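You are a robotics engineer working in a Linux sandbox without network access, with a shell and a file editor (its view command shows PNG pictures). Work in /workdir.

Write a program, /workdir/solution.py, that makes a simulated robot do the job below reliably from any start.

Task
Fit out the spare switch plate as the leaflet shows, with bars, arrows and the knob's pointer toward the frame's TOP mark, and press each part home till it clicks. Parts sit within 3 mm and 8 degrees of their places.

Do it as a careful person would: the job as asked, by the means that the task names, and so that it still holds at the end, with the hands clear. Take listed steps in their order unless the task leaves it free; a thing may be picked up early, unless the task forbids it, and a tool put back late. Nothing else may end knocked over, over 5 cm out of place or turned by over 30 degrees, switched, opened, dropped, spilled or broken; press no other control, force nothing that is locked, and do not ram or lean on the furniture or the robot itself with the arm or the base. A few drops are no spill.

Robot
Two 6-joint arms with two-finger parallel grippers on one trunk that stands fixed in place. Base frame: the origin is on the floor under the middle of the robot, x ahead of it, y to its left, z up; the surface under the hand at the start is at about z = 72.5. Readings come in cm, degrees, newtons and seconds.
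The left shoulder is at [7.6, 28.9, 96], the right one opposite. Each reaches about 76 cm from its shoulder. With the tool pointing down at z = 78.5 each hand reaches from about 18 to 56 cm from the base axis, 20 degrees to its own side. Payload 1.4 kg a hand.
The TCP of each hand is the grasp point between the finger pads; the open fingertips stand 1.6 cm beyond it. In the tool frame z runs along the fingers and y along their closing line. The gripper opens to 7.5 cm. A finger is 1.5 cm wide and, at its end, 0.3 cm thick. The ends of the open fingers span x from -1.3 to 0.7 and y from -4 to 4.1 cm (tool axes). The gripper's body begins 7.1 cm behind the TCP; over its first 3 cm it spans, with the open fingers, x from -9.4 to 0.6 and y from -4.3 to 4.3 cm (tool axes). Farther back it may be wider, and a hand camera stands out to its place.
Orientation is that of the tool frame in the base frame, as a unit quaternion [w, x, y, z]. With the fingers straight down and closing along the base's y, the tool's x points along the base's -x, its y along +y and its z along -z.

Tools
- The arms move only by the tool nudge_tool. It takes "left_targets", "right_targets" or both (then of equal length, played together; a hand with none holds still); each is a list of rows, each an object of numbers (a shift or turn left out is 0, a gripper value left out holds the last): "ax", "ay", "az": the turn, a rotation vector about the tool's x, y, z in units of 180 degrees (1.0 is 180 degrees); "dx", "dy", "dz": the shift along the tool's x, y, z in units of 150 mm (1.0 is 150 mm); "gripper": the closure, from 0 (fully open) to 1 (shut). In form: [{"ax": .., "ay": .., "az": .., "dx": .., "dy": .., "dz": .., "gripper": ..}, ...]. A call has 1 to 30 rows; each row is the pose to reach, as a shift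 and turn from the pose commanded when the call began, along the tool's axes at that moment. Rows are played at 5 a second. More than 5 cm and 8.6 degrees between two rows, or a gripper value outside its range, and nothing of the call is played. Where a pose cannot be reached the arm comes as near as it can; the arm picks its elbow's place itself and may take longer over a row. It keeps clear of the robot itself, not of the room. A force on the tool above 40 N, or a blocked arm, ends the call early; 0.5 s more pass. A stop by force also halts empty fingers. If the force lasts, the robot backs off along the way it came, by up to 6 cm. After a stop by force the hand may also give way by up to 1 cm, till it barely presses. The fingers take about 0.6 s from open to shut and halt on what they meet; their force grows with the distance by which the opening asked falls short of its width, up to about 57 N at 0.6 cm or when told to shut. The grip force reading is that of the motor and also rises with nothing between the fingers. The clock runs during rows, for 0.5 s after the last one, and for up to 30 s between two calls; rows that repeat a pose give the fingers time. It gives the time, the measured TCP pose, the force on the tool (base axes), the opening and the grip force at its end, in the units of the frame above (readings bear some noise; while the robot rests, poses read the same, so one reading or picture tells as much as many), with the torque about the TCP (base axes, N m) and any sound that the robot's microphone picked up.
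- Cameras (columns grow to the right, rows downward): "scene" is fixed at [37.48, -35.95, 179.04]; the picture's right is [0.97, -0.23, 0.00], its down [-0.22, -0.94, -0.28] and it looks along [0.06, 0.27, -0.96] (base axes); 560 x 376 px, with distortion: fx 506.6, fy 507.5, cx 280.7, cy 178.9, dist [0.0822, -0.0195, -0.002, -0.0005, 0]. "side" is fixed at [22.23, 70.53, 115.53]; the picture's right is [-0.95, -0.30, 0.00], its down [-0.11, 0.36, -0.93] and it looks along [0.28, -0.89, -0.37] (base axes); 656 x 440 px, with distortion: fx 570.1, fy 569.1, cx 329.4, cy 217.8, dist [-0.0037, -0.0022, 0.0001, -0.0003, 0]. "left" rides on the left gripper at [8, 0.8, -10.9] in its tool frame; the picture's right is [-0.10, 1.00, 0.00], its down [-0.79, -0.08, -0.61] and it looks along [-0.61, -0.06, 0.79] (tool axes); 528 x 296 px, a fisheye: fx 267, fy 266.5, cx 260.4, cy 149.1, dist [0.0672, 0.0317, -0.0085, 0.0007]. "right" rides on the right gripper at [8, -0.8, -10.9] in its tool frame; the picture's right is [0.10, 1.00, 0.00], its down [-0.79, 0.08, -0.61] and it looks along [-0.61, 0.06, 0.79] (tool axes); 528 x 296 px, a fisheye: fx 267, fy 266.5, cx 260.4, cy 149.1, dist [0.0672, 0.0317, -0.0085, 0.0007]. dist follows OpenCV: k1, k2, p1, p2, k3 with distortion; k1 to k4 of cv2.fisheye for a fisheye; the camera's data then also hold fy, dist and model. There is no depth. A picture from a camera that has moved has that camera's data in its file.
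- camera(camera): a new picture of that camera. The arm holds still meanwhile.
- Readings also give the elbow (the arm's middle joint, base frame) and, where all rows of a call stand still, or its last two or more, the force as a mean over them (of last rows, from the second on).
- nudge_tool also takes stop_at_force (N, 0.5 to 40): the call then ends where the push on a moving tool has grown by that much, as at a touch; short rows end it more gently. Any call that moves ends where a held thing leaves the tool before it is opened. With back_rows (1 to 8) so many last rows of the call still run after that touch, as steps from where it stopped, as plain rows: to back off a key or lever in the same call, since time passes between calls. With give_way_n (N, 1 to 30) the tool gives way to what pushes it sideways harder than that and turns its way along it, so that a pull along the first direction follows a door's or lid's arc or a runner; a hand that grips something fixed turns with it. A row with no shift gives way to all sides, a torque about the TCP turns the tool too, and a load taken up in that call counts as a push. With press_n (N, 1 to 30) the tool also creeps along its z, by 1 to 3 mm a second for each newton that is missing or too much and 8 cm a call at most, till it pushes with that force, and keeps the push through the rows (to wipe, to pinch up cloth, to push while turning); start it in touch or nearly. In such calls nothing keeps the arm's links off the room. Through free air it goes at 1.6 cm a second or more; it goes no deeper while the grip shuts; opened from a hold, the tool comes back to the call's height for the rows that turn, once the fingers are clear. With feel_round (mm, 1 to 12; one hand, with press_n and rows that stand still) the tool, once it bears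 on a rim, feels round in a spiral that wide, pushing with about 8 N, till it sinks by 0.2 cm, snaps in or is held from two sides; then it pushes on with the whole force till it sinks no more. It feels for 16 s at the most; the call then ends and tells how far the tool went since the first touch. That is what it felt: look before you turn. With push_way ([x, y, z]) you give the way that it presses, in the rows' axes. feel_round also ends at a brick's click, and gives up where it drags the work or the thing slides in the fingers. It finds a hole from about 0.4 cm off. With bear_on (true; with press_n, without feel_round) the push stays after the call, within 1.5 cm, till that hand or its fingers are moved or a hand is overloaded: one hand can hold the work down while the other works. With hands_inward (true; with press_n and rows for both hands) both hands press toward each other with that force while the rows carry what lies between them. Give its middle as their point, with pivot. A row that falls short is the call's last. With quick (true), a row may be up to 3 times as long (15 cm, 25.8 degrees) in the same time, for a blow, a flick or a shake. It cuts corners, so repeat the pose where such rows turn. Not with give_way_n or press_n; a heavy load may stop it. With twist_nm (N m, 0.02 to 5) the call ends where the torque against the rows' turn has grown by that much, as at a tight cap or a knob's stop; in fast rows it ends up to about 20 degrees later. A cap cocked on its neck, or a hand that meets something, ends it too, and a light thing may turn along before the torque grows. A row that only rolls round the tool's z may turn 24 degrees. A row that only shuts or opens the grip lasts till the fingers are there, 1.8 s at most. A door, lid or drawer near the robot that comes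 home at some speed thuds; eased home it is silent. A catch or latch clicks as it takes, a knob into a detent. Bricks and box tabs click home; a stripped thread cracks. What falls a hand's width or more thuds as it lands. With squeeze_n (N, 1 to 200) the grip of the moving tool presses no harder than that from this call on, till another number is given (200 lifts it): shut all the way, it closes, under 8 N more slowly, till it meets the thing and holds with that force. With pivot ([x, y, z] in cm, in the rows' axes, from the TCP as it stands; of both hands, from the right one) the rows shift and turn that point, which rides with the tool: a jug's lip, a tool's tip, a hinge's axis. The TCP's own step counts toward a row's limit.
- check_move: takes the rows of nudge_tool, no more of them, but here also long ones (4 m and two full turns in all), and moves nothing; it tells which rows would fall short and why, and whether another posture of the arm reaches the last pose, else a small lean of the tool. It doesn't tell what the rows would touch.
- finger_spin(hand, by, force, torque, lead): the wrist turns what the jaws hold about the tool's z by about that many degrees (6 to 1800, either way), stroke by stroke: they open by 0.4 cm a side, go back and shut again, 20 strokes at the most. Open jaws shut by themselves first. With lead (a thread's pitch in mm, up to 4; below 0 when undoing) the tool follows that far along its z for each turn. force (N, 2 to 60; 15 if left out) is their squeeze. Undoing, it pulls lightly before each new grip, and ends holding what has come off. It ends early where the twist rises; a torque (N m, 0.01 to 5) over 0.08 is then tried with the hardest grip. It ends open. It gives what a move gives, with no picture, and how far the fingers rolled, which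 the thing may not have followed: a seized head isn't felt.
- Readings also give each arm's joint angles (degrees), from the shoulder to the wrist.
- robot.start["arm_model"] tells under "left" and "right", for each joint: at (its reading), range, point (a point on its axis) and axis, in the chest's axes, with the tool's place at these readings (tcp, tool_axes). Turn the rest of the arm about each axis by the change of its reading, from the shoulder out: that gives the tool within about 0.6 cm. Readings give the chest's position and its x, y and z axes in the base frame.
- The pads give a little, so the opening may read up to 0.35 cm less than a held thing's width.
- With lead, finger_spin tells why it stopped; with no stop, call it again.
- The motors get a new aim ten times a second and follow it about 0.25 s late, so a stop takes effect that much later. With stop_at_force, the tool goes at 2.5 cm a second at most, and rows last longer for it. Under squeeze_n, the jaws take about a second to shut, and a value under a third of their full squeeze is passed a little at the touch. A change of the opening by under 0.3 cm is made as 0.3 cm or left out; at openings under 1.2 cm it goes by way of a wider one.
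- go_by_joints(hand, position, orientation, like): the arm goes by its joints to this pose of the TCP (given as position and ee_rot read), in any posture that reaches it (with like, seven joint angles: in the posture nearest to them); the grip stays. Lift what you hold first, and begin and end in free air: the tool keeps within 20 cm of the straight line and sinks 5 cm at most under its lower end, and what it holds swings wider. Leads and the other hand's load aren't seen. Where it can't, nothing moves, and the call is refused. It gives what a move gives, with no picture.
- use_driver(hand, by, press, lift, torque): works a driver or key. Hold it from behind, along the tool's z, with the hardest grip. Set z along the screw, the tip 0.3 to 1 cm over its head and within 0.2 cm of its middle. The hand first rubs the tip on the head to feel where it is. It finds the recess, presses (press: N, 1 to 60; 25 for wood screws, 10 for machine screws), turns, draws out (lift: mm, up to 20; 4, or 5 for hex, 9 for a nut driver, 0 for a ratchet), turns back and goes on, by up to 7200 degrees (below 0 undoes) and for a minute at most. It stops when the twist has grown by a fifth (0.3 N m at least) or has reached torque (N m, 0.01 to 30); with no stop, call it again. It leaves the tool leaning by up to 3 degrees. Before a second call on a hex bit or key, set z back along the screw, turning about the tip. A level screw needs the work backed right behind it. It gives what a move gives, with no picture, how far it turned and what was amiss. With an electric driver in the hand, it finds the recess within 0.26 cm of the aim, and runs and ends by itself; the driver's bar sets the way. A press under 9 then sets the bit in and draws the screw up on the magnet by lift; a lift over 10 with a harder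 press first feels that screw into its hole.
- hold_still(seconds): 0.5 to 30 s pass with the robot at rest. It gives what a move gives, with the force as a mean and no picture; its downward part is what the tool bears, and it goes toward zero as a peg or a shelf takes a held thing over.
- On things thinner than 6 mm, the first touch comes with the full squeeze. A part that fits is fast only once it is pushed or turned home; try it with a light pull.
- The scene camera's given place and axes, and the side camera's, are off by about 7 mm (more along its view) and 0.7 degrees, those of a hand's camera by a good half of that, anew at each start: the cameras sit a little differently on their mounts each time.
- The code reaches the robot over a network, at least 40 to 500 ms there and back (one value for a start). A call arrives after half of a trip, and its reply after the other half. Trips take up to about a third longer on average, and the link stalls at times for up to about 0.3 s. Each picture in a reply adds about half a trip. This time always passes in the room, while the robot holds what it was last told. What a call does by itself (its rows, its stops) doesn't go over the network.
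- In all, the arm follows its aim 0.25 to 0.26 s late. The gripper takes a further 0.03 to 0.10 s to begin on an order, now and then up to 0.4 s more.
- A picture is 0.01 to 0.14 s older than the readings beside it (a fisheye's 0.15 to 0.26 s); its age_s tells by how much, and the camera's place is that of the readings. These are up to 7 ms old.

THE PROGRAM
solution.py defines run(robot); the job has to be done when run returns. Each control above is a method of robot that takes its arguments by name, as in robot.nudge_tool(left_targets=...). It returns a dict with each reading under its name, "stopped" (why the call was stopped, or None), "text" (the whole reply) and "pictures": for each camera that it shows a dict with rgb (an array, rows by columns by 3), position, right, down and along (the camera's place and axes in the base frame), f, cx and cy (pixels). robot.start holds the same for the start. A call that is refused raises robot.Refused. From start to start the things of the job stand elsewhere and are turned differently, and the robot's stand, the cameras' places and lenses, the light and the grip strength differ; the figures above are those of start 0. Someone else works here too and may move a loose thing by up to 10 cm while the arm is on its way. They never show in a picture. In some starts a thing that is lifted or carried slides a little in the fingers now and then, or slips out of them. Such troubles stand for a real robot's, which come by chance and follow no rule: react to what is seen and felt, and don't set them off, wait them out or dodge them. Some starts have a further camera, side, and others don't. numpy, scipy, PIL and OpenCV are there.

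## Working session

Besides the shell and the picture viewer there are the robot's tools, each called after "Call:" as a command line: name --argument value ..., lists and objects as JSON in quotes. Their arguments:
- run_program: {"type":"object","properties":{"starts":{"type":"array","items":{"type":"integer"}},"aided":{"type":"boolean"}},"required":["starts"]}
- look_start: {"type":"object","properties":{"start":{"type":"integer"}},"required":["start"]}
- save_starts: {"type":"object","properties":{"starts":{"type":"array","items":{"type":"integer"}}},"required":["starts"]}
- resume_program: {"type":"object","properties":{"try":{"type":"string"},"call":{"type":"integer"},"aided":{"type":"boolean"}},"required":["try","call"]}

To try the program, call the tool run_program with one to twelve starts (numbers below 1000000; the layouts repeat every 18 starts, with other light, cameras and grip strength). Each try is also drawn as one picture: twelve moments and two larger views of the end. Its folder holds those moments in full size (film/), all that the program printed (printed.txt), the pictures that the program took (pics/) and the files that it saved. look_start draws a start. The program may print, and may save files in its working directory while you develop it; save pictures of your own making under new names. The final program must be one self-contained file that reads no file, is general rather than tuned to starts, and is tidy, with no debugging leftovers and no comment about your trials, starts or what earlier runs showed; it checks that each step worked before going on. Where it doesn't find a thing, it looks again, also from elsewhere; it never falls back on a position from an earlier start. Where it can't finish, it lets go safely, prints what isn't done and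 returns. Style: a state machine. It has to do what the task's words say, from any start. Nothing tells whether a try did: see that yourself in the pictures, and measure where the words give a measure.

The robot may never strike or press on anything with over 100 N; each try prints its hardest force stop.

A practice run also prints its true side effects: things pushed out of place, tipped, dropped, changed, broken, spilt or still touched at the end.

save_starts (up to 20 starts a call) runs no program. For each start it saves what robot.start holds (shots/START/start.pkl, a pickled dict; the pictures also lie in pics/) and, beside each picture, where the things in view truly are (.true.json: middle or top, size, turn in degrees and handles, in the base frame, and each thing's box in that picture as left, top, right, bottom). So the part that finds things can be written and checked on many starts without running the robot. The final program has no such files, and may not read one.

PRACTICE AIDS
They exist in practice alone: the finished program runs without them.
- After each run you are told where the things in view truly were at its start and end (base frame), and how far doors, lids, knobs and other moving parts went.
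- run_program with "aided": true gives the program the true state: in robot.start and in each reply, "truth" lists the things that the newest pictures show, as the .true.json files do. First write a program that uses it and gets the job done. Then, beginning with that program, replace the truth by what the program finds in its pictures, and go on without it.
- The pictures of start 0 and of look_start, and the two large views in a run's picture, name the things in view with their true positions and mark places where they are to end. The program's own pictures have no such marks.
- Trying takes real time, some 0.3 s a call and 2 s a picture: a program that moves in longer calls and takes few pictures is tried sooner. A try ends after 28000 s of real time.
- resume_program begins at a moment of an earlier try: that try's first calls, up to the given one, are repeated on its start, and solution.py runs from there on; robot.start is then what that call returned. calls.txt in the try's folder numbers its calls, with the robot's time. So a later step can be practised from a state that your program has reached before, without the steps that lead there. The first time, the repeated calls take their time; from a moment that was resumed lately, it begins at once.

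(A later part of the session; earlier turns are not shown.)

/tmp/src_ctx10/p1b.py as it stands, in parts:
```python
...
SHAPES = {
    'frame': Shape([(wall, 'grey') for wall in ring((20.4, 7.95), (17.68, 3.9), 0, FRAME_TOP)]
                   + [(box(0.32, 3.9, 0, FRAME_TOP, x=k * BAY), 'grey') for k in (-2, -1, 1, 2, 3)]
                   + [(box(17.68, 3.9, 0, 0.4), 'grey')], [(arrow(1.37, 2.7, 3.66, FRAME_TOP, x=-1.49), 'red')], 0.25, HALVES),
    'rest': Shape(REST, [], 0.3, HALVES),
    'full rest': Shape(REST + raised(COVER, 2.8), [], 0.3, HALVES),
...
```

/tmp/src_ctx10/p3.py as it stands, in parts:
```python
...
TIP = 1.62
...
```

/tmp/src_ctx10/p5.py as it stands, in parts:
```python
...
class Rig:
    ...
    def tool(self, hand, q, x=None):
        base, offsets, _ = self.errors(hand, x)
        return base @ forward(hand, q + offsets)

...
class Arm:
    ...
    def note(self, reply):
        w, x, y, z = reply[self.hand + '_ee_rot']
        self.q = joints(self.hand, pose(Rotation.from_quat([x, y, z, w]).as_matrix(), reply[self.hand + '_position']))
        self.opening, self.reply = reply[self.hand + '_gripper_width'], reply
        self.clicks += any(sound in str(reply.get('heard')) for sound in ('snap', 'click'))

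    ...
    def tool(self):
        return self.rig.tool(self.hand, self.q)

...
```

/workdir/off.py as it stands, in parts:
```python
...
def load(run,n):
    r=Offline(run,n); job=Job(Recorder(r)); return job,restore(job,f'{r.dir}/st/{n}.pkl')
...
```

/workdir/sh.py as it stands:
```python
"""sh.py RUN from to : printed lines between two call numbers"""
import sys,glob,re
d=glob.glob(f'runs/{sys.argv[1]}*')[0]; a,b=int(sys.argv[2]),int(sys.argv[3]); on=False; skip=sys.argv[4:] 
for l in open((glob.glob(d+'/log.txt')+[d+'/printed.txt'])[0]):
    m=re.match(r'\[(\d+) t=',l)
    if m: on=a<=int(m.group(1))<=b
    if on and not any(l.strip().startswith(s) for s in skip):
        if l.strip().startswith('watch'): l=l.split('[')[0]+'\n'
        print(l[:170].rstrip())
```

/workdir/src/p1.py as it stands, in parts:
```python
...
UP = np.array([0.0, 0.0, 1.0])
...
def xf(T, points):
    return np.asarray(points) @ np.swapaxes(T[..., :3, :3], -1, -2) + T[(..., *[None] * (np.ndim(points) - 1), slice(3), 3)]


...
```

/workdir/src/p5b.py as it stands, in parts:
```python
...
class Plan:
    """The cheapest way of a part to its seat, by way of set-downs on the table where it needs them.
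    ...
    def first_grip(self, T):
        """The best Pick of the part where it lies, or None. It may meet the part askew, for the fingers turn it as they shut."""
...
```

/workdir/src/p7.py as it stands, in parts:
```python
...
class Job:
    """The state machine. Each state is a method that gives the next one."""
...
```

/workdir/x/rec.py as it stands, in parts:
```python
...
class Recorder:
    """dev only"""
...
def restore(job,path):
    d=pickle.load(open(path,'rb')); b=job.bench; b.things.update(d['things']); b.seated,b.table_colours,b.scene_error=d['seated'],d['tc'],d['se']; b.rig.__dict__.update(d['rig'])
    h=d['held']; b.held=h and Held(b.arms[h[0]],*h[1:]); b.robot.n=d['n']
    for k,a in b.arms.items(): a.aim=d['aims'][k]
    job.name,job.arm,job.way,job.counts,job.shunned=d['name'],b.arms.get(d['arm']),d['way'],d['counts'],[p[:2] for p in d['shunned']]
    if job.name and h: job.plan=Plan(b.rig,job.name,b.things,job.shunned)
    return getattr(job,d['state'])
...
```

Call:
run_program --starts '[56,74,79,51,69,73,39,62,36,40,41,42]'

```text
start 56: the program did not end by itself; ended at 1268 s after 728 calls; force stops 0; side effects: none; picture: runs/038_start56/film.png
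truly, at the start (base frame, cm): socket module middle [50.1, -19.2, 74.1], turned 60.0 degrees; fan regulator middle [41.4, 19.8, 74.5], turned 29.0 degrees; blank module middle [73.0, 8.1, 73.5], turned -178.0 degrees; blue switch module middle [43.3, 4.3, 73.5], turned -85.0 degrees; blue barred rocker middle [70.2, -13.6, 74.6], turned -65.0 degrees; yellow switch module middle [74.5, 20.1, 73.5], turned 49.0 degrees; yellow barred rocker middle [65.9, -4.1, 74.6], turned -65.0 degrees; red switch module middle [58.9, 3.6, 73.5], turned -57.0 degrees; red barred rocker middle [68.1, -8.8, 74.6], turned -65.0 degrees; regulator knob middle [33.9, 20.8, 73.2], turned -62.0 degrees; socket guard middle [45.9, 10.9, 73.6], turned -60.0 degrees; plate cover middle [64.3, 24.4, 75.7], turned -86.0 degrees; cover rest middle [64.3, 24.4, 73.9], turned -86.0 degrees; rocker board middle [68.1, -8.8, 73.5], turned -65.0 degrees
truly, at the end (base frame, cm): socket module middle [53.0, 29.6, 75.7], turned -89.0 degrees; fan regulator middle [53.0, 22.8, 76.2], turned -91.0 degrees; blank module middle [53.0, 14.9, 75.7], turned 90.0 degrees; blue switch module middle [53.0, 26.2, 75.9], turned -90.0 degrees; blue barred rocker middle [70.2, -13.6, 74.6], turned -65.0 degrees; yellow switch module middle [53.0, 19.4, 75.9], turned -90.0 degrees; yellow barred rocker middle [65.9, -4.1, 74.6], turned -65.0 degrees; red switch module middle [53.0, 17.2, 75.9], turned 90.0 degrees; red barred rocker middle [68.1, -8.8, 74.6], turned -65.0 degrees; regulator knob middle [33.9, 20.8, 73.2], turned -62.0 degrees; socket guard middle [45.9, 10.9, 73.6], turned -60.0 degrees; plate cover middle [53.0, 24.3, 77.3], turned -90.0 degrees; cover rest middle [67.1, 30.0, 73.9], turned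 -51.0 degrees; switch plate leaflet middle [92.6, 21.0, 85.8], turned -98.0 degrees; rocker board middle [68.1, -8.8, 73.5], turned -65.0 degrees

start 74: the program ran to its end; ended at 1555 s after 958 calls; force stops 0; side effects: plate cover is still touched; picture: runs/038_start74/film.png
truly, at the start (base frame, cm): socket module middle [50.1, -19.2, 74.1], turned 60.0 degrees; fan regulator middle [41.4, 19.8, 74.5], turned 29.0 degrees; blank module middle [73.0, 8.1, 73.5], turned -178.0 degrees; blue switch module middle [43.3, 4.2, 73.5], turned -85.0 degrees; blue barred rocker middle [70.2, -13.6, 74.6], turned -65.0 degrees; yellow switch module middle [74.5, 20.0, 73.5], turned 49.0 degrees; yellow barred rocker middle [65.9, -4.1, 74.6], turned -65.0 degrees; red switch module middle [58.9, 3.6, 73.5], turned -57.0 degrees; red barred rocker middle [68.1, -8.9, 74.6], turned -65.0 degrees; regulator knob middle [33.9, 20.8, 73.2], turned -62.0 degrees; socket guard middle [46.0, 10.9, 73.6], turned -60.0 degrees; plate cover middle [64.3, 24.4, 75.7], turned -86.0 degrees; cover rest middle [64.3, 24.4, 73.9], turned -86.0 degrees
truly, at the end (base frame, cm): socket module middle [53.0, 29.5, 75.7], turned -90.0 degrees; fan regulator middle [53.0, 22.8, 76.2], turned -90.0 degrees; blank module middle [53.0, 14.9, 75.7], turned 90.0 degrees; blue switch module middle [53.0, 26.2, 75.9], turned -90.0 degrees; blue barred rocker middle [70.2, -13.6, 74.6], turned -65.0 degrees; yellow switch module middle [53.0, 19.4, 75.9], turned -90.0 degrees; yellow barred rocker middle [65.9, -4.1, 74.6], turned -65.0 degrees; red switch module middle [53.0, 17.2, 75.9], turned 90.0 degrees; red barred rocker middle [68.1, -8.9, 74.6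], turned -65.0 degrees; regulator knob middle [33.9, 20.8, 73.2], turned -62.0 degrees; socket guard middle [46.0, 10.9, 73.6], turned -60.0 degrees; plate cover middle [57.7, 39.3, 82.5], turned -58.0 degrees; cover rest middle [67.4, 31.0, 73.9], turned -49.0 degrees; switch plate leaflet middle [92.6, 21.0, 85.8], turned -98.0 degrees
blue switch @176: sv lk gr ca ca in pr * ck
yellow switch @231: sv lk gr FETCH(237) lk sv(252) lk(257) gr FETCH(260) lk(272) gr(275) ca sd lk(297) gr(301) ca in pr * ck
blank @426: sv lk gr ca sd lk gr ca sd(478) lk(483) gr(486) ca(498) in pr * ck
cover @533: sv SWEEP(542) <cover: it is not to be found> RECOVER(600) sv(600) SWEEP(609) <cover: it is not to be found> RECOVER(668) sv(668) SWEEP(677) <cover: it is not to be found> RECOVER(734) sv(734) SWEEP(743) <cover: it is not to be found> RECOVER(800) sv(800) SWEEP(809) <cover: it is not to be found> RECOVER(870) sv(870) SWEEP(880) lk gr ca <cover: it can be put down nowhere> RECOVER(948) ca <cover: it can be put down nowhere> RECOVER(952) ca(953) <cover: it can be put down nowhere> RECOVER(955) ca(956) <cover: it can be put down nowhere> RECOVER(958) <STOPPED>

start 79: the program ran to its end; ended at 1824 s after 1028 calls; force stops 0; side effects: none; picture: runs/038_start79/film.png
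truly, at the start (base frame, cm): socket module middle [38.7, 15.4, 74.1], turned -156.0 degrees; fan regulator middle [31.1, 19.3, 74.5], turned 146.0 degrees; blank module middle [63.2, -19.4, 73.5], turned 82.0 degrees; blue switch module middle [44.8, -10.7, 73.5], turned -50.0 degrees; blue barred rocker middle [55.6, -29.7, 74.6], turned -88.0 degrees; yellow switch module middle [39.0, -1.1, 73.5], turned 16.0 degrees; yellow barred rocker middle [55.3, -19.3, 74.6], turned -88.0 degrees; red switch module middle [36.8, -12.3, 73.5], turned -12.0 degrees; red barred rocker middle [55.4, -24.5, 74.6], turned -88.0 degrees; regulator knob middle [70.7, 3.7, 73.2], turned -46.0 degrees; socket guard middle [38.4, 7.0, 73.6], turned -127.0 degrees; plate cover middle [59.1, 19.5, 75.7], turned -84.0 degrees; cover rest middle [59.1, 19.5, 73.9], turned -84.0 degrees; cream towel middle [61.4, -53.7, 74.3], its own corners [[50.8, -58.3, 73.0], [59.9, -61.4, 73.0], [73.3, -65.0, 72.9], [52.8, -54.1, 78.2]], 32% lying open; rocker board middle [55.4, -24.5, 73.5], turned -88.0 degrees
truly, at the end (base frame, cm): socket module middle [48.0, 19.5, 75.7], turned -90.0 degrees; fan regulator middle [48.0, 12.8, 76.2], turned -89.0 degrees; blank module middle [48.0, 4.9, 75.7], turned -90.0 degrees; blue switch module middle [48.0, 16.2, 75.9], turned 91.0 degrees; blue barred rocker middle [48.0, 16.2, 77.7], turned -89.0 degrees; yellow switch module middle [48.0, 9.4, 75.9], turned -90.0 degrees; yellow barred rocker middle [48.0, 9.4, 77.7], turned -91.0 degrees; red switch module middle [48.0, 7.2, 75.9], turned -90.0 degrees; red barred rocker middle [48.0, 7.1, 77.7], turned -90.0 degrees; regulator knob middle [48.0, 12.8, 78.1], turned -85.0 degrees; socket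 guard middle [48.0, 19.5, 77.7], turned -88.0 degrees; plate cover middle [48.0, 12.8, 76.9], turned -90.0 degrees
blue switch @153: sv lk gr ca in ca in(192) ca(203) ca(209) sd lk gr ca(234) in(240) pr * ck
guard @827: sv lk gr ca ga in ca ga(879) in(889) pr * ck
knob @919: sv lk gr FETCH(924) lk gr ca sd lk(965) gr(969) ca ga in pr * ck
None @1025: FIN(1025) <The switch plate is fitted out.>

start 51: the program ran to its end; ended at 1420 s after 773 calls; force stops 0; side effects: plate cover is still touched; picture: runs/038_start51/film.png
truly, at the start (base frame, cm): socket module middle [33.0, -16.9, 74.1], turned -19.0 degrees; fan regulator middle [41.0, 13.4, 74.5], turned 37.0 degrees; blank module middle [29.6, -32.4, 73.5], turned 152.0 degrees; blue switch module middle [30.1, -9.1, 73.5], turned 39.0 degrees; blue barred rocker middle [58.5, -38.7, 74.6], turned -110.0 degrees; yellow switch module middle [42.7, -19.9, 73.5], turned -83.0 degrees; yellow barred rocker middle [62.0, -29.0, 74.6], turned -110.0 degrees; red switch module middle [45.3, -31.0, 73.5], turned -52.0 degrees; red barred rocker middle [60.2, -33.8, 74.6], turned -110.0 degrees; regulator knob middle [55.5, 16.9, 73.2], turned -94.0 degrees; socket guard middle [67.2, -20.8, 73.6], turned -36.0 degrees; plate cover middle [62.1, -2.1, 75.7], turned -85.0 degrees; cover rest middle [62.1, -2.1, 73.9], turned -85.0 degrees
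truly, at the end (base frame, cm): socket module middle [48.0, 4.5, 75.7], turned -90.0 degrees; fan regulator middle [48.0, -2.2, 76.2], turned -90.0 degrees; blank module middle [48.0, -10.1, 75.7], turned -90.0 degrees; blue switch module middle [48.0, 1.2, 75.9], turned -90.0 degrees; blue barred rocker middle [58.5, -38.7, 74.6], turned -110.0 degrees; yellow switch module middle [48.0, -5.6, 75.9], turned -90.0 degrees; yellow barred rocker middle [62.0, -29.0, 74.6], turned -110.0 degrees; red switch module middle [48.0, -7.9, 75.9], turned -90.0 degrees; red barred rocker middle [60.2, -33.8, 74.6], turned -110.0 degrees; regulator knob middle [55.5, 16.9, 73.2], turned -94.0 degrees; socket guard middle [67.2, -20.8, 73.6], turned -36.0 degrees; plate cover middle [61.7, -2.0, 79.5], turned -84.0 degrees; cover rest middle [62.1, -2.1, 73.9], turned -85.0 degrees; switch plate leaflet middle [86.8, -16.0, 85.8], turned -106.0 degrees; rocker board middle [60.2, -33.8, 73.5], turned -110.0 degrees
cover @462: sv lk gr ca in ca in(516) ca(531) sd lk gr ca(563) sd(568) lk(573) gr(577) ca(596) sd(602) lk(607) gr(611) ca(635) sd(640) lk(645) gr(649) ca(665) sd(671) lk(676) gr(680) ca(705) sd(710) lk(715) gr(719) ca(742) sd(748) lk(753) gr(758) ca(773) <STOPPED>

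start 69: the program ran to its end; ended at 1852 s after 1022 calls; force stops 0; side effects: none; picture: runs/038_start69/film.png
truly, at the start (base frame, cm): socket module middle [33.0, -16.9, 74.1], turned -19.0 degrees; fan regulator middle [41.0, 13.4, 74.5], turned 37.0 degrees; blank module middle [29.6, -32.4, 73.5], turned 152.0 degrees; blue switch module middle [30.1, -9.1, 73.5], turned 39.0 degrees; blue barred rocker middle [58.5, -38.7, 74.6], turned -110.0 degrees; yellow switch module middle [42.7, -19.9, 73.5], turned -83.0 degrees; yellow barred rocker middle [62.0, -29.0, 74.6], turned -110.0 degrees; red switch module middle [45.3, -31.0, 73.5], turned -52.0 degrees; red barred rocker middle [60.2, -33.8, 74.6], turned -110.0 degrees; regulator knob middle [55.5, 16.9, 73.2], turned -94.0 degrees; socket guard middle [67.2, -20.8, 73.6], turned -36.0 degrees; plate cover middle [62.1, -2.1, 75.7], turned -85.0 degrees; rocker board middle [60.2, -33.8, 73.5], turned -110.0 degrees; cover rest middle [62.1, -2.1, 73.9], turned -85.0 degrees
truly, at the end (base frame, cm): socket module middle [48.0, 4.5, 75.7], turned -90.0 degrees; fan regulator middle [48.0, -2.2, 76.2], turned -90.0 degrees; blank module middle [48.0, -10.1, 75.7], turned -90.0 degrees; blue switch module middle [48.0, 1.2, 75.9], turned 91.0 degrees; blue barred rocker middle [48.0, 1.2, 77.7], turned -89.0 degrees; yellow switch module middle [48.0, -5.6, 75.9], turned -90.0 degrees; yellow barred rocker middle [48.0, -5.6, 77.7], turned -90.0 degrees; red switch module middle [48.0, -7.8, 75.9], turned 90.0 degrees; red barred rocker middle [48.0, -7.8, 77.7], turned -90.0 degrees; regulator knob middle [48.0, -2.2, 78.1], turned -90.0 degrees; socket guard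 middle [48.0, 4.5, 77.7], turned -89.0 degrees; plate cover middle [48.0, -2.2, 76.9], turned -90.0 degrees
socket @51: sv lk gr ca in ca in(91) pr * ck
red switch @322: sv lk gr ca in ca in(361) ca(372) sd lk gr ca(397) in(402) pr * ck
guard @744: sv lk gr ca sd lk gr ca ga in ca(815) ga(820) in(831) pr * ck
knob @860: sv lk gr ca ga in ca ga(924) in(935) ca(948) sd lk gr ca(974) ga(979) in(989) pr * ck
None @1019: FIN(1019) <The switch plate is fitted out.>

start 73: the program ran to its end; ended at 1291 s after 815 calls; force stops 0; side effects: plate cover is still touched; picture: runs/038_start73/film.png
truly, at the start (base frame, cm): socket module middle [40.5, -20.4, 74.1], turned 91.0 degrees; fan regulator middle [43.8, 22.1, 74.5], turned -97.0 degrees; blank module middle [45.6, -42.4, 73.5], turned -137.0 degrees; blue switch module middle [47.0, -12.3, 73.5], turned 58.0 degrees; blue barred rocker middle [66.0, -40.8, 74.6], turned -77.0 degrees; yellow switch module middle [49.6, -28.4, 73.5], turned 82.0 degrees; yellow barred rocker middle [63.6, -30.6, 74.6], turned -77.0 degrees; red switch module middle [61.8, -21.1, 73.5], turned -140.0 degrees; red barred rocker middle [64.8, -35.7, 74.6], turned -77.0 degrees; regulator knob middle [37.2, 1.1, 73.2], turned -98.0 degrees; socket guard middle [54.5, -15.0, 73.6], turned 136.0 degrees; plate cover middle [66.7, -0.5, 75.7], turned -92.0 degrees; rocker board middle [64.8, -35.7, 73.5], turned -77.0 degrees
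truly, at the end (base frame, cm): socket module middle [53.0, 9.5, 75.7], turned -90.0 degrees; fan regulator middle [53.0, 2.8, 76.2], turned -90.0 degrees; blank module middle [53.0, -5.1, 75.7], turned -90.0 degrees; blue switch module middle [53.0, 6.2, 75.9], turned 90.0 degrees; blue barred rocker middle [66.0, -40.8, 74.6], turned -77.0 degrees; yellow switch module middle [53.0, -0.6, 75.9], turned -90.0 degrees; yellow barred rocker middle [63.6, -30.6, 74.6], turned -77.0 degrees; red switch module middle [53.0, -2.8, 75.9], turned -90.0 degrees; red barred rocker middle [64.8, -35.7, 74.6], turned -77.0 degrees; regulator knob middle [37.2, 1.1, 73.2], turned -98.0 degrees; socket guard middle [54.5, -15.0, 73.6], turned 136.0 degrees; plate cover middle [53.4, 2.8, 79.8], turned -92.0 degrees; cover rest middle [66.7, -0.5, 73.9], turned -92.0 degrees; rocker board middle [64.8, -35.7, 73.5], turned -77.0 degrees; switch plate leaflet middle [86.8, -21.8, 85.8], turned -79.0 degrees
red switch @304: sv lk gr ca sd lk gr ca in ca(365) in(370) ca(381) sd(386) lk(391) gr(394) ca(405) in(410) pr * ck
cover @517: sv lk gr ca sd lk gr ca sd(586) lk(591) gr(594) ca(610) sd(616) lk(621) gr(624) ca(641) sd(647) lk(652) gr(655) ca(671) sd(677) lk(682) gr(685) ca(706) sd(712) lk(717) gr(721) ca(736) sd(742) lk(747) gr(750) ca(768) sd(773) lk(778) gr(781) ca(794) in ca(815) <STOPPED>

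start 39: the program ran to its end; ended at 2159 s after 1168 calls; force stops 0; side effects: none; picture: runs/038_start39/film.png
truly, at the start (base frame, cm): socket module middle [53.8, -17.2, 74.1], turned -89.0 degrees; fan regulator middle [43.0, -2.2, 74.5], turned -136.0 degrees; blank module middle [57.8, -25.5, 73.5], turned 16.0 degrees; blue switch module middle [34.0, -18.8, 73.5], turned -40.0 degrees; blue barred rocker middle [64.9, -34.6, 74.6], turned -96.0 degrees; yellow switch module middle [50.0, -27.7, 73.5], turned -50.0 degrees; yellow barred rocker middle [66.0, -24.3, 74.6], turned -96.0 degrees; red switch module middle [36.4, -41.2, 73.5], turned 45.0 degrees; red barred rocker middle [65.4, -29.4, 74.6], turned -96.0 degrees; regulator knob middle [48.1, 26.9, 73.2], turned -166.0 degrees; socket guard middle [60.5, -10.7, 73.6], turned -150.0 degrees; plate cover middle [64.1, 6.7, 75.7], turned -85.0 degrees; rocker board middle [65.4, -29.4, 73.5], turned -96.0 degrees
truly, at the end (base frame, cm): socket module middle [53.0, 9.5, 75.7], turned -90.0 degrees; fan regulator middle [53.0, 2.8, 76.2], turned -90.0 degrees; blank module middle [53.0, -5.1, 75.7], turned -90.0 degrees; blue switch module middle [53.0, 6.2, 75.9], turned 90.0 degrees; blue barred rocker middle [53.0, 6.2, 77.7], turned -89.0 degrees; yellow switch module middle [53.0, -0.6, 75.9], turned -90.0 degrees; yellow barred rocker middle [53.0, -0.6, 77.7], turned -90.0 degrees; red switch module middle [53.0, -2.8, 75.9], turned -90.0 degrees; red barred rocker middle [53.0, -2.9, 77.7], turned -90.0 degrees; regulator knob middle [53.0, 2.8, 78.1], turned -95.0 degrees; socket guard middle [53.0, 9.5, 77.7], turned -90.0 degrees; plate cover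 middle [53.0, 2.8, 76.9], turned -90.0 degrees
regulator @127: sv lk gr ca ca in pr * ck
cover @412: sv lk gr ca in ca sd lk gr ca(483) sd(488) lk(493) gr(496) ca(516) in(522) pr * ck
yellow rocker @657: sv SWEEP(667) <yellow rocker: it is not to be found> RECOVER(725) sv(725) SWEEP(734) lk sv(749) SWEEP(759) lk gr ca ga in pr * ck
guard @933: sv lk gr ca sd lk gr ca ga in ca(1007) ga(1012) in(1022) pr * ck
knob @1050: sv lk gr ca sd lk gr ca sd(1099) lk(1104) gr(1108) ca(1119) ga in pr * ck
None @1165: FIN(1165) <The switch plate is fitted out.>

start 62: the program ran to its end; ended at 1848 s after 949 calls; force stops 0; side effects: none; picture: runs/038_start62/film.png
truly, at the start (base frame, cm): socket module middle [32.0, 6.3, 74.1], turned -116.0 degrees; fan regulator middle [45.5, 33.6, 74.5], turned 99.0 degrees; blank module middle [41.7, -22.5, 73.5], turned 87.0 degrees; blue switch module middle [58.0, 6.9, 73.5], turned 173.0 degrees; blue barred rocker middle [60.5, -15.0, 74.6], turned -85.0 degrees; yellow switch module middle [61.9, -24.6, 73.5], turned 30.0 degrees; yellow barred rocker middle [59.7, -4.7, 74.6], turned -85.0 degrees; red switch module middle [49.5, -7.1, 73.5], turned 116.0 degrees; red barred rocker middle [60.1, -9.9, 74.6], turned -85.0 degrees; regulator knob middle [27.6, 17.4, 73.2], turned -19.0 degrees; socket guard middle [43.7, 0.1, 73.6], turned -42.0 degrees; plate cover middle [61.5, 27.0, 75.7], turned -92.0 degrees; cover rest middle [61.5, 27.0, 73.9], turned -92.0 degrees; cream towel middle [61.4, -48.7, 74.3], its own corners [[50.8, -53.3, 73.0], [59.9, -56.4, 73.0], [73.3, -60.0, 72.9], [52.8, -49.1, 78.2]], 32% lying open
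truly, at the end (base frame, cm): socket module middle [48.0, 24.5, 75.7], turned -90.0 degrees; fan regulator middle [48.0, 17.8, 76.2], turned -90.0 degrees; blank module middle [48.0, 9.9, 75.7], turned -90.0 degrees; blue switch module middle [48.0, 21.2, 75.9], turned 90.0 degrees; blue barred rocker middle [48.0, 21.2, 77.7], turned -89.0 degrees; yellow switch module middle [48.0, 14.4, 75.9], turned 90.0 degrees; yellow barred rocker middle [48.0, 14.4, 77.7], turned -89.0 degrees; red switch module middle [48.0, 12.2, 75.9], turned -91.0 degrees; red barred rocker middle [48.0, 12.2, 77.7], turned -90.0 degrees; regulator knob middle [48.0, 17.8, 78.1], turned -90.0 degrees; socket guard middle [48.0, 24.5, 77.7], turned -88.0 degrees; plate cover middle [48.0, 17.8, 76.9], turned -90.0 degrees
guard @789: sv lk gr ca ga in ca ga(842) in(852) pr * ck
None @946: FIN(946) <The switch plate is fitted out.>

start 36: the program ran to its end; ended at 2041 s after 1062 calls; force stops 0; side effects: none; picture: runs/038_start36/film.png
truly, at the start (base frame, cm): socket module middle [68.8, -11.0, 74.1], turned -146.0 degrees; fan regulator middle [50.2, 25.2, 74.5], turned 58.0 degrees; blank module middle [50.5, -18.2, 73.5], turned 106.0 degrees; blue switch module middle [31.9, -9.7, 73.5], turned 118.0 degrees; blue barred rocker middle [61.3, -34.3, 74.6], turned -75.0 degrees; yellow switch module middle [59.7, -16.2, 73.5], turned -145.0 degrees; yellow barred rocker middle [58.5, -24.3, 74.6], turned -75.0 degrees; red switch module middle [37.6, -25.4, 73.5], turned -12.0 degrees; red barred rocker middle [59.9, -29.3, 74.6], turned -75.0 degrees; regulator knob middle [39.6, -0.6, 73.2], turned -130.0 degrees; socket guard middle [47.3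, -36.2, 73.6], turned -168.0 degrees; plate cover middle [63.3, 7.1, 75.7], turned -81.0 degrees
truly, at the end (base frame, cm): socket module middle [48.0, 14.5, 75.7], turned -90.0 degrees; fan regulator middle [48.0, 7.8, 76.2], turned -89.0 degrees; blank module middle [48.0, -0.1, 75.7], turned -90.0 degrees; blue switch module middle [48.0, 11.2, 75.9], turned -89.0 degrees; blue barred rocker middle [48.0, 11.2, 77.7], turned -89.0 degrees; yellow switch module middle [48.0, 4.4, 75.9], turned -90.0 degrees; yellow barred rocker middle [48.0, 4.4, 77.7], turned -90.0 degrees; red switch module middle [48.0, 2.2, 75.9], turned -90.0 degrees; red barred rocker middle [48.0, 2.2, 77.7], turned -90.0 degrees; regulator knob middle [48.0, 7.8, 78.1], turned -95.0 degrees; socket guard middle [48.0, 14.5, 77.7], turned -89.0 degrees; plate cover middle [48.0, 7.8, 76.9], turned -90.0 degrees
yellow switch @256: sv lk gr ca sd lk gr ca sd(306) lk(311) gr(314) ca(327) in pr * ck
guard @821: sv lk gr ca sd lk gr ca ga in ca(897) ga(902) in(912) pr * ck
knob @940: sv lk gr ca ga in pr ck gr ca ga(1021) in(1031) pr(1046) * ck(1056)
None @1059: FIN(1059) <The switch plate is fitted out.>

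start 40: the program ran to its end; ended at 1996 s after 1096 calls; force stops 1, the hardest at 40 N; side effects: none; picture: runs/038_start40/film.png
truly, at the start (base frame, cm): socket module middle [45.4, -14.7, 74.1], turned -114.0 degrees; fan regulator middle [49.7, 22.7, 74.5], turned -161.0 degrees; blank module middle [37.5, -31.6, 73.5], turned -94.0 degrees; blue switch module middle [67.2, -12.5, 73.5], turned -43.0 degrees; blue barred rocker middle [67.4, -36.6, 74.6], turned -97.0 degrees; yellow switch module middle [48.0, -30.7, 73.5], turned 150.0 degrees; yellow barred rocker middle [68.6, -26.3, 74.6], turned -97.0 degrees; red switch module middle [33.3, -12.1, 73.5], turned -28.0 degrees; red barred rocker middle [68.0, -31.4, 74.6], turned -97.0 degrees; regulator knob middle [55.8, 18.4, 73.2], turned -14.0 degrees; socket guard middle [33.3, -40.6, 73.6], turned -178.0 degrees; plate cover middle [62.1, 7.4, 75.7], turned -96.0 degrees; cover rest middle [62.1, 7.4, 73.9], turned -96.0 degrees
truly, at the end (base frame, cm): socket module middle [48.0, 9.5, 75.7], turned -90.0 degrees; fan regulator middle [48.0, 2.8, 76.2], turned -90.0 degrees; blank module middle [48.0, -5.1, 75.7], turned -90.0 degrees; blue switch module middle [48.0, 6.2, 75.9], turned 91.0 degrees; blue barred rocker middle [48.0, 6.2, 77.7], turned -88.0 degrees; yellow switch module middle [48.0, -0.6, 75.9], turned 90.0 degrees; yellow barred rocker middle [48.0, -0.6, 77.7], turned -91.0 degrees; red switch module middle [48.0, -2.8, 75.9], turned -91.0 degrees; red barred rocker middle [48.0, -2.8, 77.7], turned -90.0 degrees; regulator knob middle [48.0, 2.8, 78.1], turned -89.0 degrees; socket guard middle [48.0, 9.5, 77.7], turned -89.0 degrees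; plate cover middle [48.0, 2.8, 76.9], turned -90.0 degrees
blue switch @181: sv lk gr ca sd lk gr ca in ca(248) in(253) pr * ck
yellow switch @286: sv lk gr ca sd lk gr ca in ca(345) in(350) ca(362) sd(369) lk(374) gr(377) ca(389) in(394) pr * ck
red switch @422: sv lk gr ca sd lk gr ca in ca(488) in(493) ca(504) sd(510) lk(515) gr(518) sv(525) lk(530) gr(533) ca(545) in(550) pr * ck
blue rocker @687: sv SWEEP(697) lk gr ca ga in pr * ck
None @1093: FIN(1093) <The switch plate is fitted out.>

start 41: the program ran to its end; ended at 1981 s after 959 calls; force stops 0; side effects: none; picture: runs/038_start41/film.png
truly, at the start (base frame, cm): socket module middle [36.1, 12.3, 74.1], turned 35.0 degrees; fan regulator middle [41.2, 22.1, 74.5], turned -151.0 degrees; blank module middle [42.6, -15.4, 73.5], turned 121.0 degrees; blue switch module middle [58.1, -33.5, 73.5], turned -90.0 degrees; blue barred rocker middle [56.4, -22.4, 74.6], turned -118.0 degrees; yellow switch module middle [32.3, -9.0, 73.5], turned 47.0 degrees; yellow barred rocker middle [61.2, -13.2, 74.6], turned -118.0 degrees; red switch module middle [39.1, -0.5, 73.5], turned -97.0 degrees; red barred rocker middle [58.8, -17.8, 74.6], turned -118.0 degrees; regulator knob middle [34.2, 21.5, 73.2], turned 173.0 degrees; socket guard middle [45.1, -36.2, 73.6], turned 11.0 degrees; plate cover middle [59.6, 6.1, 75.7], turned -94.0 degrees; cover rest middle [59.6, 6.1, 73.9], turned -94.0 degrees; rocker board middle [58.8, -17.8, 73.5], turned -118.0 degrees
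truly, at the end (base frame, cm): socket module middle [48.0, 14.5, 75.7], turned -90.0 degrees; fan regulator middle [48.0, 7.8, 76.2], turned -90.0 degrees; blank module middle [48.0, -0.1, 75.7], turned -90.0 degrees; blue switch module middle [48.0, 11.2, 75.9], turned 90.0 degrees; blue barred rocker middle [48.0, 11.2, 77.7], turned -90.0 degrees; yellow switch module middle [48.0, 4.4, 75.9], turned -90.0 degrees; yellow barred rocker middle [48.0, 4.4, 77.7], turned -89.0 degrees; red switch module middle [48.0, 2.2, 75.9], turned -91.0 degrees; red barred rocker middle [48.0, 2.2, 77.7], turned -92.0 degrees; regulator knob middle [48.0, 7.8, 78.1], turned -95.0 degrees; socket guard middle [48.0, 14.5, 77.7], turned -91.0 degrees; plate cover middle [48.0, 7.8, 76.9], turned -90.0 degrees
blue switch @147: sv lk gr ca sd lk gr ca in ca(207) in(212) pr * ck
guard @777: sv lk gr ca sd lk gr ca ga in ca(848) ga(854) in(864) pr * ck
None @956: FIN(956) <The switch plate is fitted out.>

start 42: the program ran to its end; ended at 1909 s after 971 calls; force stops 0; side effects: none; picture: runs/038_start42/film.png
truly, at the start (base frame, cm): socket module middle [38.3, -22.3, 74.1], turned -98.0 degrees; fan regulator middle [37.8, 14.0, 74.5], turned -72.0 degrees; blank module middle [33.9, -5.5, 73.5], turned -60.0 degrees; blue switch module middle [60.2, -13.3, 73.5], turned -10.0 degrees; blue barred rocker middle [60.1, -30.5, 74.6], turned -83.0 degrees; yellow switch module middle [42.2, -35.7, 73.5], turned 172.0 degrees; yellow barred rocker middle [58.8, -20.2, 74.6], turned -83.0 degrees; red switch module middle [49.1, -18.7, 73.5], turned -46.0 degrees; red barred rocker middle [59.4, -25.4, 74.6], turned -83.0 degrees; regulator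 knob middle [55.9, 29.5, 73.2], turned 101.0 degrees; socket guard middle [48.1, -10.2, 73.6], turned -51.0 degrees; plate cover middle [63.9, 11.2, 75.7], turned -105.0 degrees; cream towel middle [61.4, -58.7, 74.3], its own corners [[50.8, -63.3, 73.0], [59.9, -66.4, 73.0], [73.3, -70.0, 72.9], [52.8, -59.1, 78.2]], 32% lying open; cover rest middle [63.9, 11.2, 73.9], turned -105.0 degrees
truly, at the end (base frame, cm): socket module middle [48.0, 14.5, 75.7], turned -91.0 degrees; fan regulator middle [48.0, 7.8, 76.2], turned -91.0 degrees; blank module middle [48.0, -0.1, 75.7], turned -90.0 degrees; blue switch module middle [48.0, 11.2, 75.9], turned 90.0 degrees; blue barred rocker middle [48.0, 11.2, 77.7], turned -90.0 degrees; yellow switch module middle [48.0, 4.4, 75.9], turned -89.0 degrees; yellow barred rocker middle [48.0, 4.4, 77.7], turned -89.0 degrees; red switch module middle [48.0, 2.2, 75.9], turned 89.0 degrees; red barred rocker middle [48.0, 2.2, 77.7], turned -90.0 degrees; regulator knob middle [48.0, 7.8, 78.1], turned -94.0 degrees; socket guard middle [48.0, 14.5, 77.7], turned -89.0 degrees; plate cover middle [48.0, 7.8, 76.9], turned -90.0 degrees
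blue rocker @539: sv lk gr ca sd lk gr sv(585) lk(590) gr(593) ca ga in pr * ck
yellow rocker @649: sv lk gr ca ga in pr * {711 {'stopped in row 2 (right hand)': 'the arm was blocked (hand o} ck
guard @786: sv lk gr ca sd lk gr ca ga in ca(860) ga(865) in(875) pr * ck
None @968: FIN(968) <The switch plate is fitted out.>
```

```bash
cd /workdir
ls runs/038_start56 | grep -v '^o' ; cat runs/038_start56/printed.txt | tail -30; echo ----; python3 sh.py 038_start74 228 305
```

```text
calls.txt
film
film.png
pics
printed.txt
solution.py
st
----
[228 t=377 cpu=35] blue switch check
    bearing [0.92] 508
    in line or loose [(0.52, 0.66), (0.55, 0.7)] [ 0.    0.01  0.26  0.72 -0.2   0.43] [-0.17 -0.07  0.46  0.97  1.05  0.46]
    inspect blue switch 0.52 0.65 162 [-0.04 -0.    0.23  0.37  1.54  0.15]
[231 t=380 cpu=36] blue switch choose
[231 t=380 cpu=36] yellow switch survey
    recheck blue rocker:0.62/0.43 yellow switch:0.78/0.01 knob:0.82/0.14 red rocker:0.85/0.0
[233 t=383 cpu=36] yellow switch look
    observe yellow switch [('yellow switch', 0.91, 0.99), ('yellow switch', 0.91, 0.99), ('yellow rocker', 0.47, 0.69)]
    around [('rest', 0.81, 21), ('cover', 0.53, 274)]
    camera [ 0.03 -0.    0.14  0.09 -0.17  0.02]
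[237 t=388 cpu=37] yellow switch grasp
[237 t=388 cpu=39] yellow switch fetch
    drag left [-10.45  84.24  31.6   20.76 -16.8   88.5 ] [-4.17 23.64  0.  ]
    settle [-0.14 -0.02 -0.31]
    observe yellow switch [('yellow switch', 0.67, 0.77)]
    around [('rest', 0.55, 60), ('cover', 0.55, 126)]
    camera [-0.02  0.01 -0.02  0.02  0.12  0.04]
    settle [ 0.    0.07 -0.09]
    dragged [-4.75 22.77 -1.24] [-0.7, -2.2, 2.5]
[249 t=421 cpu=40] yellow switch look
    observe yellow switch [('yellow switch', -0.38, 0.1), ('yellow switch', -0.39, 0.08), ('yellow rocker', -0.4, 0.12)]
[252 t=424 cpu=41] yellow switch survey
    recheck cover:-0.29/0.18 rest:-0.18/0.3 blue rocker:0.6/0.04 blue rocker:0.61/0.43
    rest 0.6013850436641544
    yellow switch 0.904829298763039
[257 t=433 cpu=43] yellow switch look
    observe yellow switch [('yellow switch', 0.82, 0.91), ('yellow switch', 0.82, 0.91), ('yellow rocker', 0.0, 0.33)]
    around [('rest', 0.91, 128)]
    camera [-0.03 -0.06  0.2  -0.61  0.04 -0.1 ]
[260 t=442 cpu=43] yellow switch grasp
[260 t=442 cpu=44] yellow switch fetch
    drag left [ -8.47  82.28  35.74  12.01  24.06 -58.01] [-14.72  -8.5    0.  ]
    settle [-0.06 -0.03  0.24]
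    observe yellow switch [('yellow switch', 0.84, 0.92)]
    around [('rest', 0.56, 235)]
    camera [-0.09  0.01 -0.07  0.01  0.3  -0.08]
    settle [ 0.05 -0.   -0.11]
    dragged [-14.54  -8.2   -0.18] [3.5, -0.2, 2.2]
[272 t=472 cpu=46] yellow switch look
    observe yellow switch [('yellow switch', 0.82, 0.95), ('yellow switch', 0.71, 0.86), ('yellow rocker', -0.31, 0.19)]
    around [('frame', 0.76, 529), ('red switch', 0.96, 264), ('regulator', 0.91, 211), ('rest', 0.59, 123)]
    camera [-0.01 -0.04  0.06 -0.24  0.03 -0.05]
[275 t=475 cpu=47] yellow switch grasp
    pick left 4.47 [-17.67  68.99  49.94  39.71  14.23 -31.96] [0.06 0.   2.49] [ 0.87  0.   -0.5 ]
    settle [ 0.16 -0.03  0.37]
    observe yellow switch [('yellow switch', 0.74, 0.92)]
    around [('frame', 0.7, 303), ('red switch', 0.92, 245), ('regulator', 0.78, 220), ('rest', 0.56, 202)]
    camera [ 0.02 -0.05 -0.13 -0.19 -0.06  0.1 ]
    settle [-0.13  0.09 -0.27]
    gripped [0.2  0.12 0.21] 4.39
[286 t=497 cpu=49] yellow switch carry
    held [0.71, 0.71] [-0.07  0.01  0.04  0.13  0.95 -0.1 ] 4.39
    held [0.78, 0.78] [-0.06 -0.02  0.06 -0.32  0.81 -0.43] 4.39
[292 t=506 cpu=49] yellow switch set_down
[297 t=512 cpu=49] yellow switch look
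    observe yellow switch [('yellow switch', 0.51, 0.71), ('yellow switch', 0.48, 0.71), ('yellow rocker', 0.09, 0.23)]
    around [('knob', 0.95, 123)]
    camera [ 0.05 -0.01  0.05  0.18 -0.32  0.02]
[301 t=518 cpu=50] yellow switch grasp
    pick left 4.47 [-28.73  31.81 118.76  28.99  -1.21 -57.58] [-0.05 -0.    1.89] [ 0.  0. -1.]
    settle [ 0.08 -0.08  0.13]
    observe yellow switch [('yellow switch', 0.62, 0.88)]
    around [('knob', 0.0, 0)]
    camera [ 0.03  0.   -0.06  0.06 -0.13  0.01]
    settle [-0.12  0.04 -0.  ]
    gripped [0.09 0.09 0.  ] 4.39
```

View /workdir/runs/038_start74/film.png

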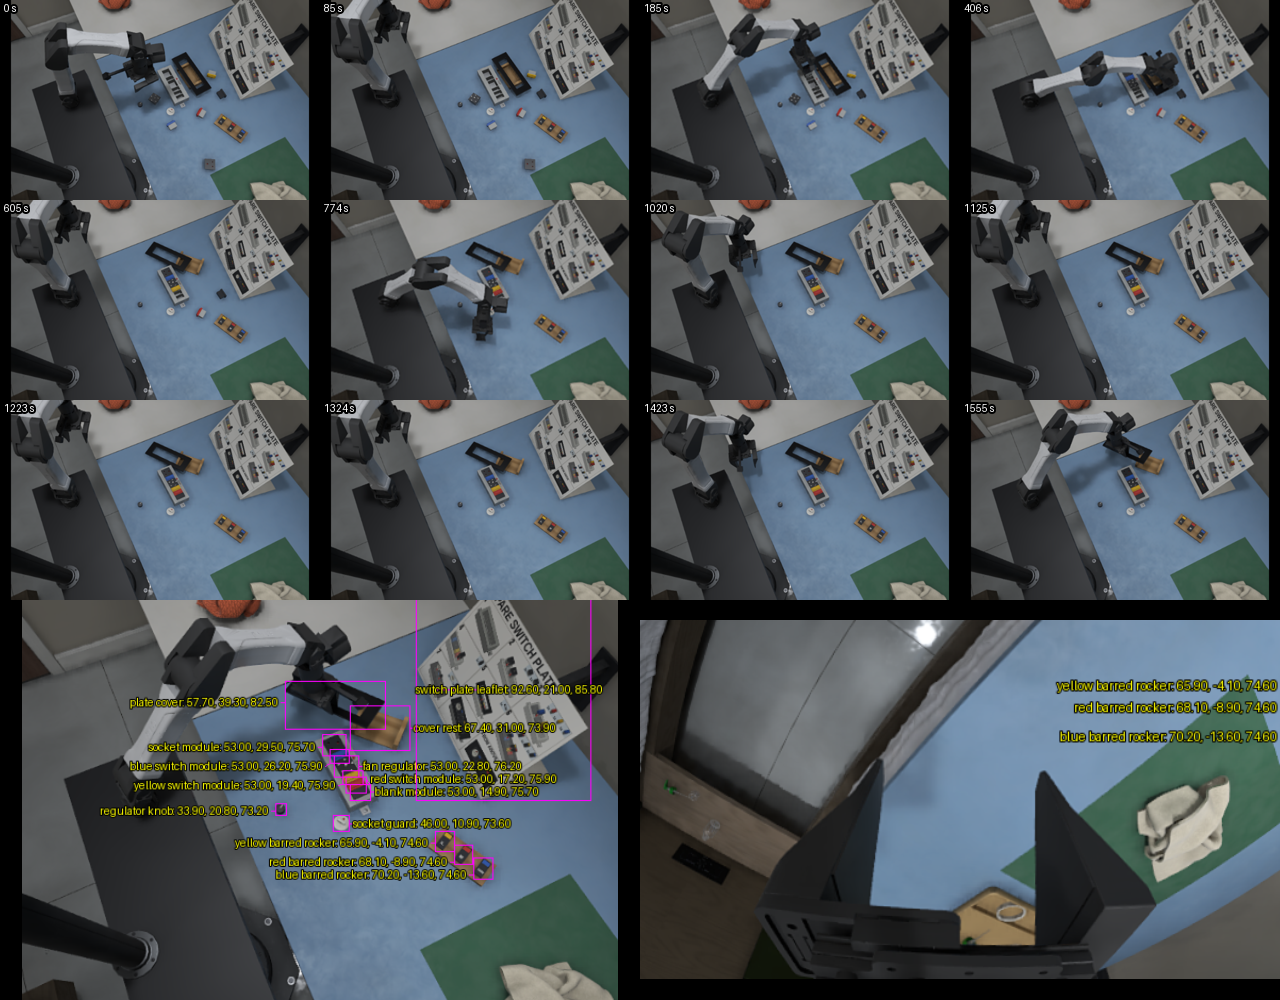

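```bash
cd /workdir && cat > t40.py <<'E'
exec(open('off.py').read())
run=sys.argv[1]; n0,n1=int(sys.argv[2]),int(sys.argv[3])
job,state=load(run,n0); b=job.bench; r=b.robot.r
print({k:xf(T,SHAPES[k].centre) for k,T in b.things.items()})
for k in range(n0,n1):
    e=r.log[k-r.base]
    if e[0]=='camera': print(k+1,'camera',r.files[k-r.base][-14:]); continue
    h=next((h for h in b.arms if h+'_targets' in e[1]),job.arm.hand if job.arm else 'left'); a=b.arms[h]
    a.note(e[2]); print(k+1,e[0],h,len(e[1].get(h+'_targets',[])),'tip',xf(a.tool,TIP*UP),a.q,e[2][h+'_contact_force'],e[2][h+'_gripper_width'],'z',a.tool[:3,2],'x',a.tool[:3,0])
E
python3 t40.py 038_start74 237 253; ls runs/038_start74/film; cat runs/038_start56/printed.txt; tail -5 runs/038_start56/calls.txt; ls runs/038_start56/st | sort -n | tail -3
```

```text
{'rest': array([64.24, 23.76, 73.9 ]), 'cover': array([64.17, 23.76, 75.6 ]), 'frame': array([52.88, 22.3 , 74.48]), 'board': array([67.64, -9.52, 73.55]), 'guard': array([45.7 , 10.46, 73.5 ]), 'yellow rocker': array([65.59, -4.76, 74.56]), 'red switch': array([58.61,  3.02, 73.53]), 'red rocker': array([67.69, -9.49, 74.56]), 'blank': array([72.74,  7.36, 73.51]), 'knob': array([33.7 , 20.39, 73.24]), 'blue rocker': array([ 70.29, -14.1 ,  74.56]), 'socket': array([52.95, 29.05, 75.64]), 'regulator': array([52.88, 22.3 , 76.07]), 'blue switch': array([52.92, 25.68, 75.83]), 'yellow switch': array([74.59, 19.42, 73.53])}
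238 nudge_tool left 9 tip [75.51 15.48 79.03] [-10.59  78.58  32.06  25.53 -16.84  88.96] [-4.3, 1.5, 0.2] 7.49 z [ 0.6  -0.39 -0.7 ] x [ 0.33  0.91 -0.23]
239 nudge_tool left 15 tip [75.51 15.7  78.86] [-10.35  78.87  31.75  25.73 -17.07  88.85] [-1.8, 0.4, 0.4] 7.49 z [ 0.59 -0.4  -0.7 ] x [ 0.33  0.91 -0.24]
240 hold_still left 0 tip [75.53 15.7  78.86] [-10.35  78.93  31.61  25.8  -17.07  88.85] [-2.3, 1.0, 0.8] 7.49 z [ 0.59 -0.4  -0.7 ] x [ 0.33  0.91 -0.24]
241 hold_still left 0 tip [75.53 15.7  78.87] [-10.35  78.93  31.6   25.81 -17.07  88.85] [-2.3, 0.2, -0.8] 7.49 z [ 0.59 -0.4  -0.7 ] x [ 0.33  0.91 -0.24]
242 camera s/279_left.png
243 nudge_tool left 4 tip [75.59 15.68 78.86] [-10.37  79.76  29.78  26.97 -17.04  88.78] [1.7, -0.6, 0.6] 0.0 z [ 0.59 -0.39 -0.7 ] x [ 0.33  0.91 -0.24]
244 nudge_tool left 17 tip [75.48 15.47 75.5 ] [-10.73  82.77  31.39  22.17 -16.34  88.05] [2.4, -0.2, 0.6] 0.0 z [ 0.6  -0.39 -0.7 ] x [ 0.32  0.92 -0.24]
245 hold_still left 0 tip [75.47 15.47 75.49] [-10.73  82.71  31.53  22.08 -16.34  88.05] [-2.7, 0.0, 0.2] 0.0 z [ 0.6  -0.39 -0.7 ] x [ 0.32  0.92 -0.24]
246 nudge_tool left 5 tip [75.43 15.38 73.3 ] [-10.82  85.72  30.4   20.18 -16.28  87.97] [-15.2, 2.3, 3.3] 0.0 z [ 0.6  -0.39 -0.7 ] x [ 0.32  0.92 -0.24]
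247 nudge_tool left 30 tip [72.27 29.22 72.86] [  3.67  72.69  56.67  13.06 -27.49 100.01] [4.5, -2.0, 0.9] 0.0 z [ 0.56 -0.42 -0.71] x [ 0.33  0.91 -0.27]
248 nudge_tool left 13 tip [70.7  38.32 72.91] [ 13.24  72.26  56.7   17.43 -32.37 108.63] [-0.7, -2.2, 2.5] 0.0 z [ 0.57 -0.4  -0.71] x [ 0.32  0.91 -0.26]
249 nudge_tool left 7 tip [70.58 38.5  76.72] [ 13.34  67.76  56.1   23.35 -32.07 109.04] [10.7, 3.3, -2.8] 0.0 z [ 0.56 -0.4  -0.72] x [ 0.32  0.91 -0.26]
250 nudge_tool left 8 tip [66.21 43.33 78.63] [ 7.52 54.58 82.37  2.14  4.42 97.44] [0.8, 0.3, -0.2] 7.46 z [ 0.63  0.17 -0.76] x [-0.11  0.98  0.13]
251 hold_still left 0 tip [66.22 43.33 78.65] [ 7.52 54.57 82.33  2.19  4.42 97.44] [0.3, -0.2, -1.0] 7.46 z [ 0.63  0.17 -0.76] x [-0.11  0.98  0.13]
252 camera s/290_left.png
253 hold_still left 0 tip [66.22 43.33 78.65] [ 7.52 54.57 82.33  2.19  4.42 97.44] [0.9, 0.5, -0.5] 7.46 z [ 0.63  0.17 -0.76] x [-0.11  0.98  0.13]
00_0s.png
01_85s.png
02_185s.png
03_406s.png
04_605s.png
05_774s.png
06_1020s.png
07_1125s.png
08_1223s.png
09_1324s.png
10_1423s.png
11_1555s.png
724 1261.0 s camera
725 1265.1 s nudge_tool
726 1266.3 s hold_still
727 1267.5 s hold_still
728 1267.7 s camera
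715.pkl
718.pkl
728.pkl
```

```bash
cd /workdir && cat > t41.py <<'E'
exec(open('off.py').read())
import resource
class R:
    class Refused(Exception): pass
    start=pickle.load(open('/workdir/runs/038_start74/rec.pkl','rb'))[0][2]
for n in sorted(int(os.path.basename(f)[:-4]) for f in glob.glob('/workdir/runs/038_start56/st/*.pkl'))[-22:]:
    d=pickle.load(open(f'/workdir/runs/038_start56/st/{n}.pkl','rb')); print(n,d['name'],d['state'])
job=Job(Recorder(R())); st=restore(job,'/workdir/runs/038_start56/st/728.pkl')
print({k:xf(T,SHAPES[k].centre) for k,T in job.things.items()})
t=time.time(); p=Plan(job.rig,'cover',job.things,job.shunned); print(time.time()-t,resource.getrusage(0).ru_maxrss/1e3)
print(p.first_grip(job.things['cover'])); print(time.time()-t,resource.getrusage(0).ru_maxrss/1e3)
E
python3 t41.py; free -m; nproc
```

```text
490 blank grasp
502 blank carry
507 blank insert
521 blank press
533 blank check
536 cover survey
538 cover look
542 cover grasp
554 cover recover
555 cover survey
557 cover look
560 cover survey
569 cover sweep
626 cover survey
635 cover sweep
680 cover look
683 cover grasp
697 cover carry
702 cover insert
715 cover press
718 cover check
728 cover grasp
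{'frame': array([52.26, 22.42, 74.48]), 'board': array([67.9 , -8.93, 73.55]), 'guard': array([45.41, 10.47, 73.5 ]), 'blue rocker': array([ 70.13, -13.79,  74.56]), 'yellow rocker': array([65.64, -4.18, 74.56]), 'red rocker': array([67.85, -9.07, 74.56]), 'knob': array([33.1 , 20.37, 73.24]), 'socket': array([52.16, 29.17, 75.64]), 'regulator': array([52.26, 22.42, 76.07]), 'blue switch': array([52.21, 25.8 , 75.83]), 'yellow switch': array([52.31, 19.05, 75.83]), 'red switch': array([52.34, 16.8 , 75.83]), 'blank': array([52.37, 14.55, 75.63]), 'rest': array([66.2 , 30.02, 73.9 ]), 'cover': array([52.23, 23.74, 77.05])}
0.7385046482086182 278.228
Pick(hand='left', tool=array([[-0.04, -0.99,  0.13, 48.69],
       [-1.  ,  0.03, -0.06, 23.95],
       [ 0.06, -0.13, -0.99, 78.75],
       [ 0.  ,  0.  ,  0.  ,  1.  ]]), grip=array([[ 1.  ,  0.  ,  0.  , -0.05],
       [ 0.  , -0.99,  0.14, -3.58],
       [ 0.  , -0.14, -0.99,  1.67],
       [ 0.  ,  0.  ,  0.  ,  1.  ]]), width=np.float64(2.1828721663081683))
4.689373731613159 1680.268
               total        used        free      shared  buff/cache   available
Mem:            3984         489        3357          13         379        3494
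Swap:              0           0           0
2
```

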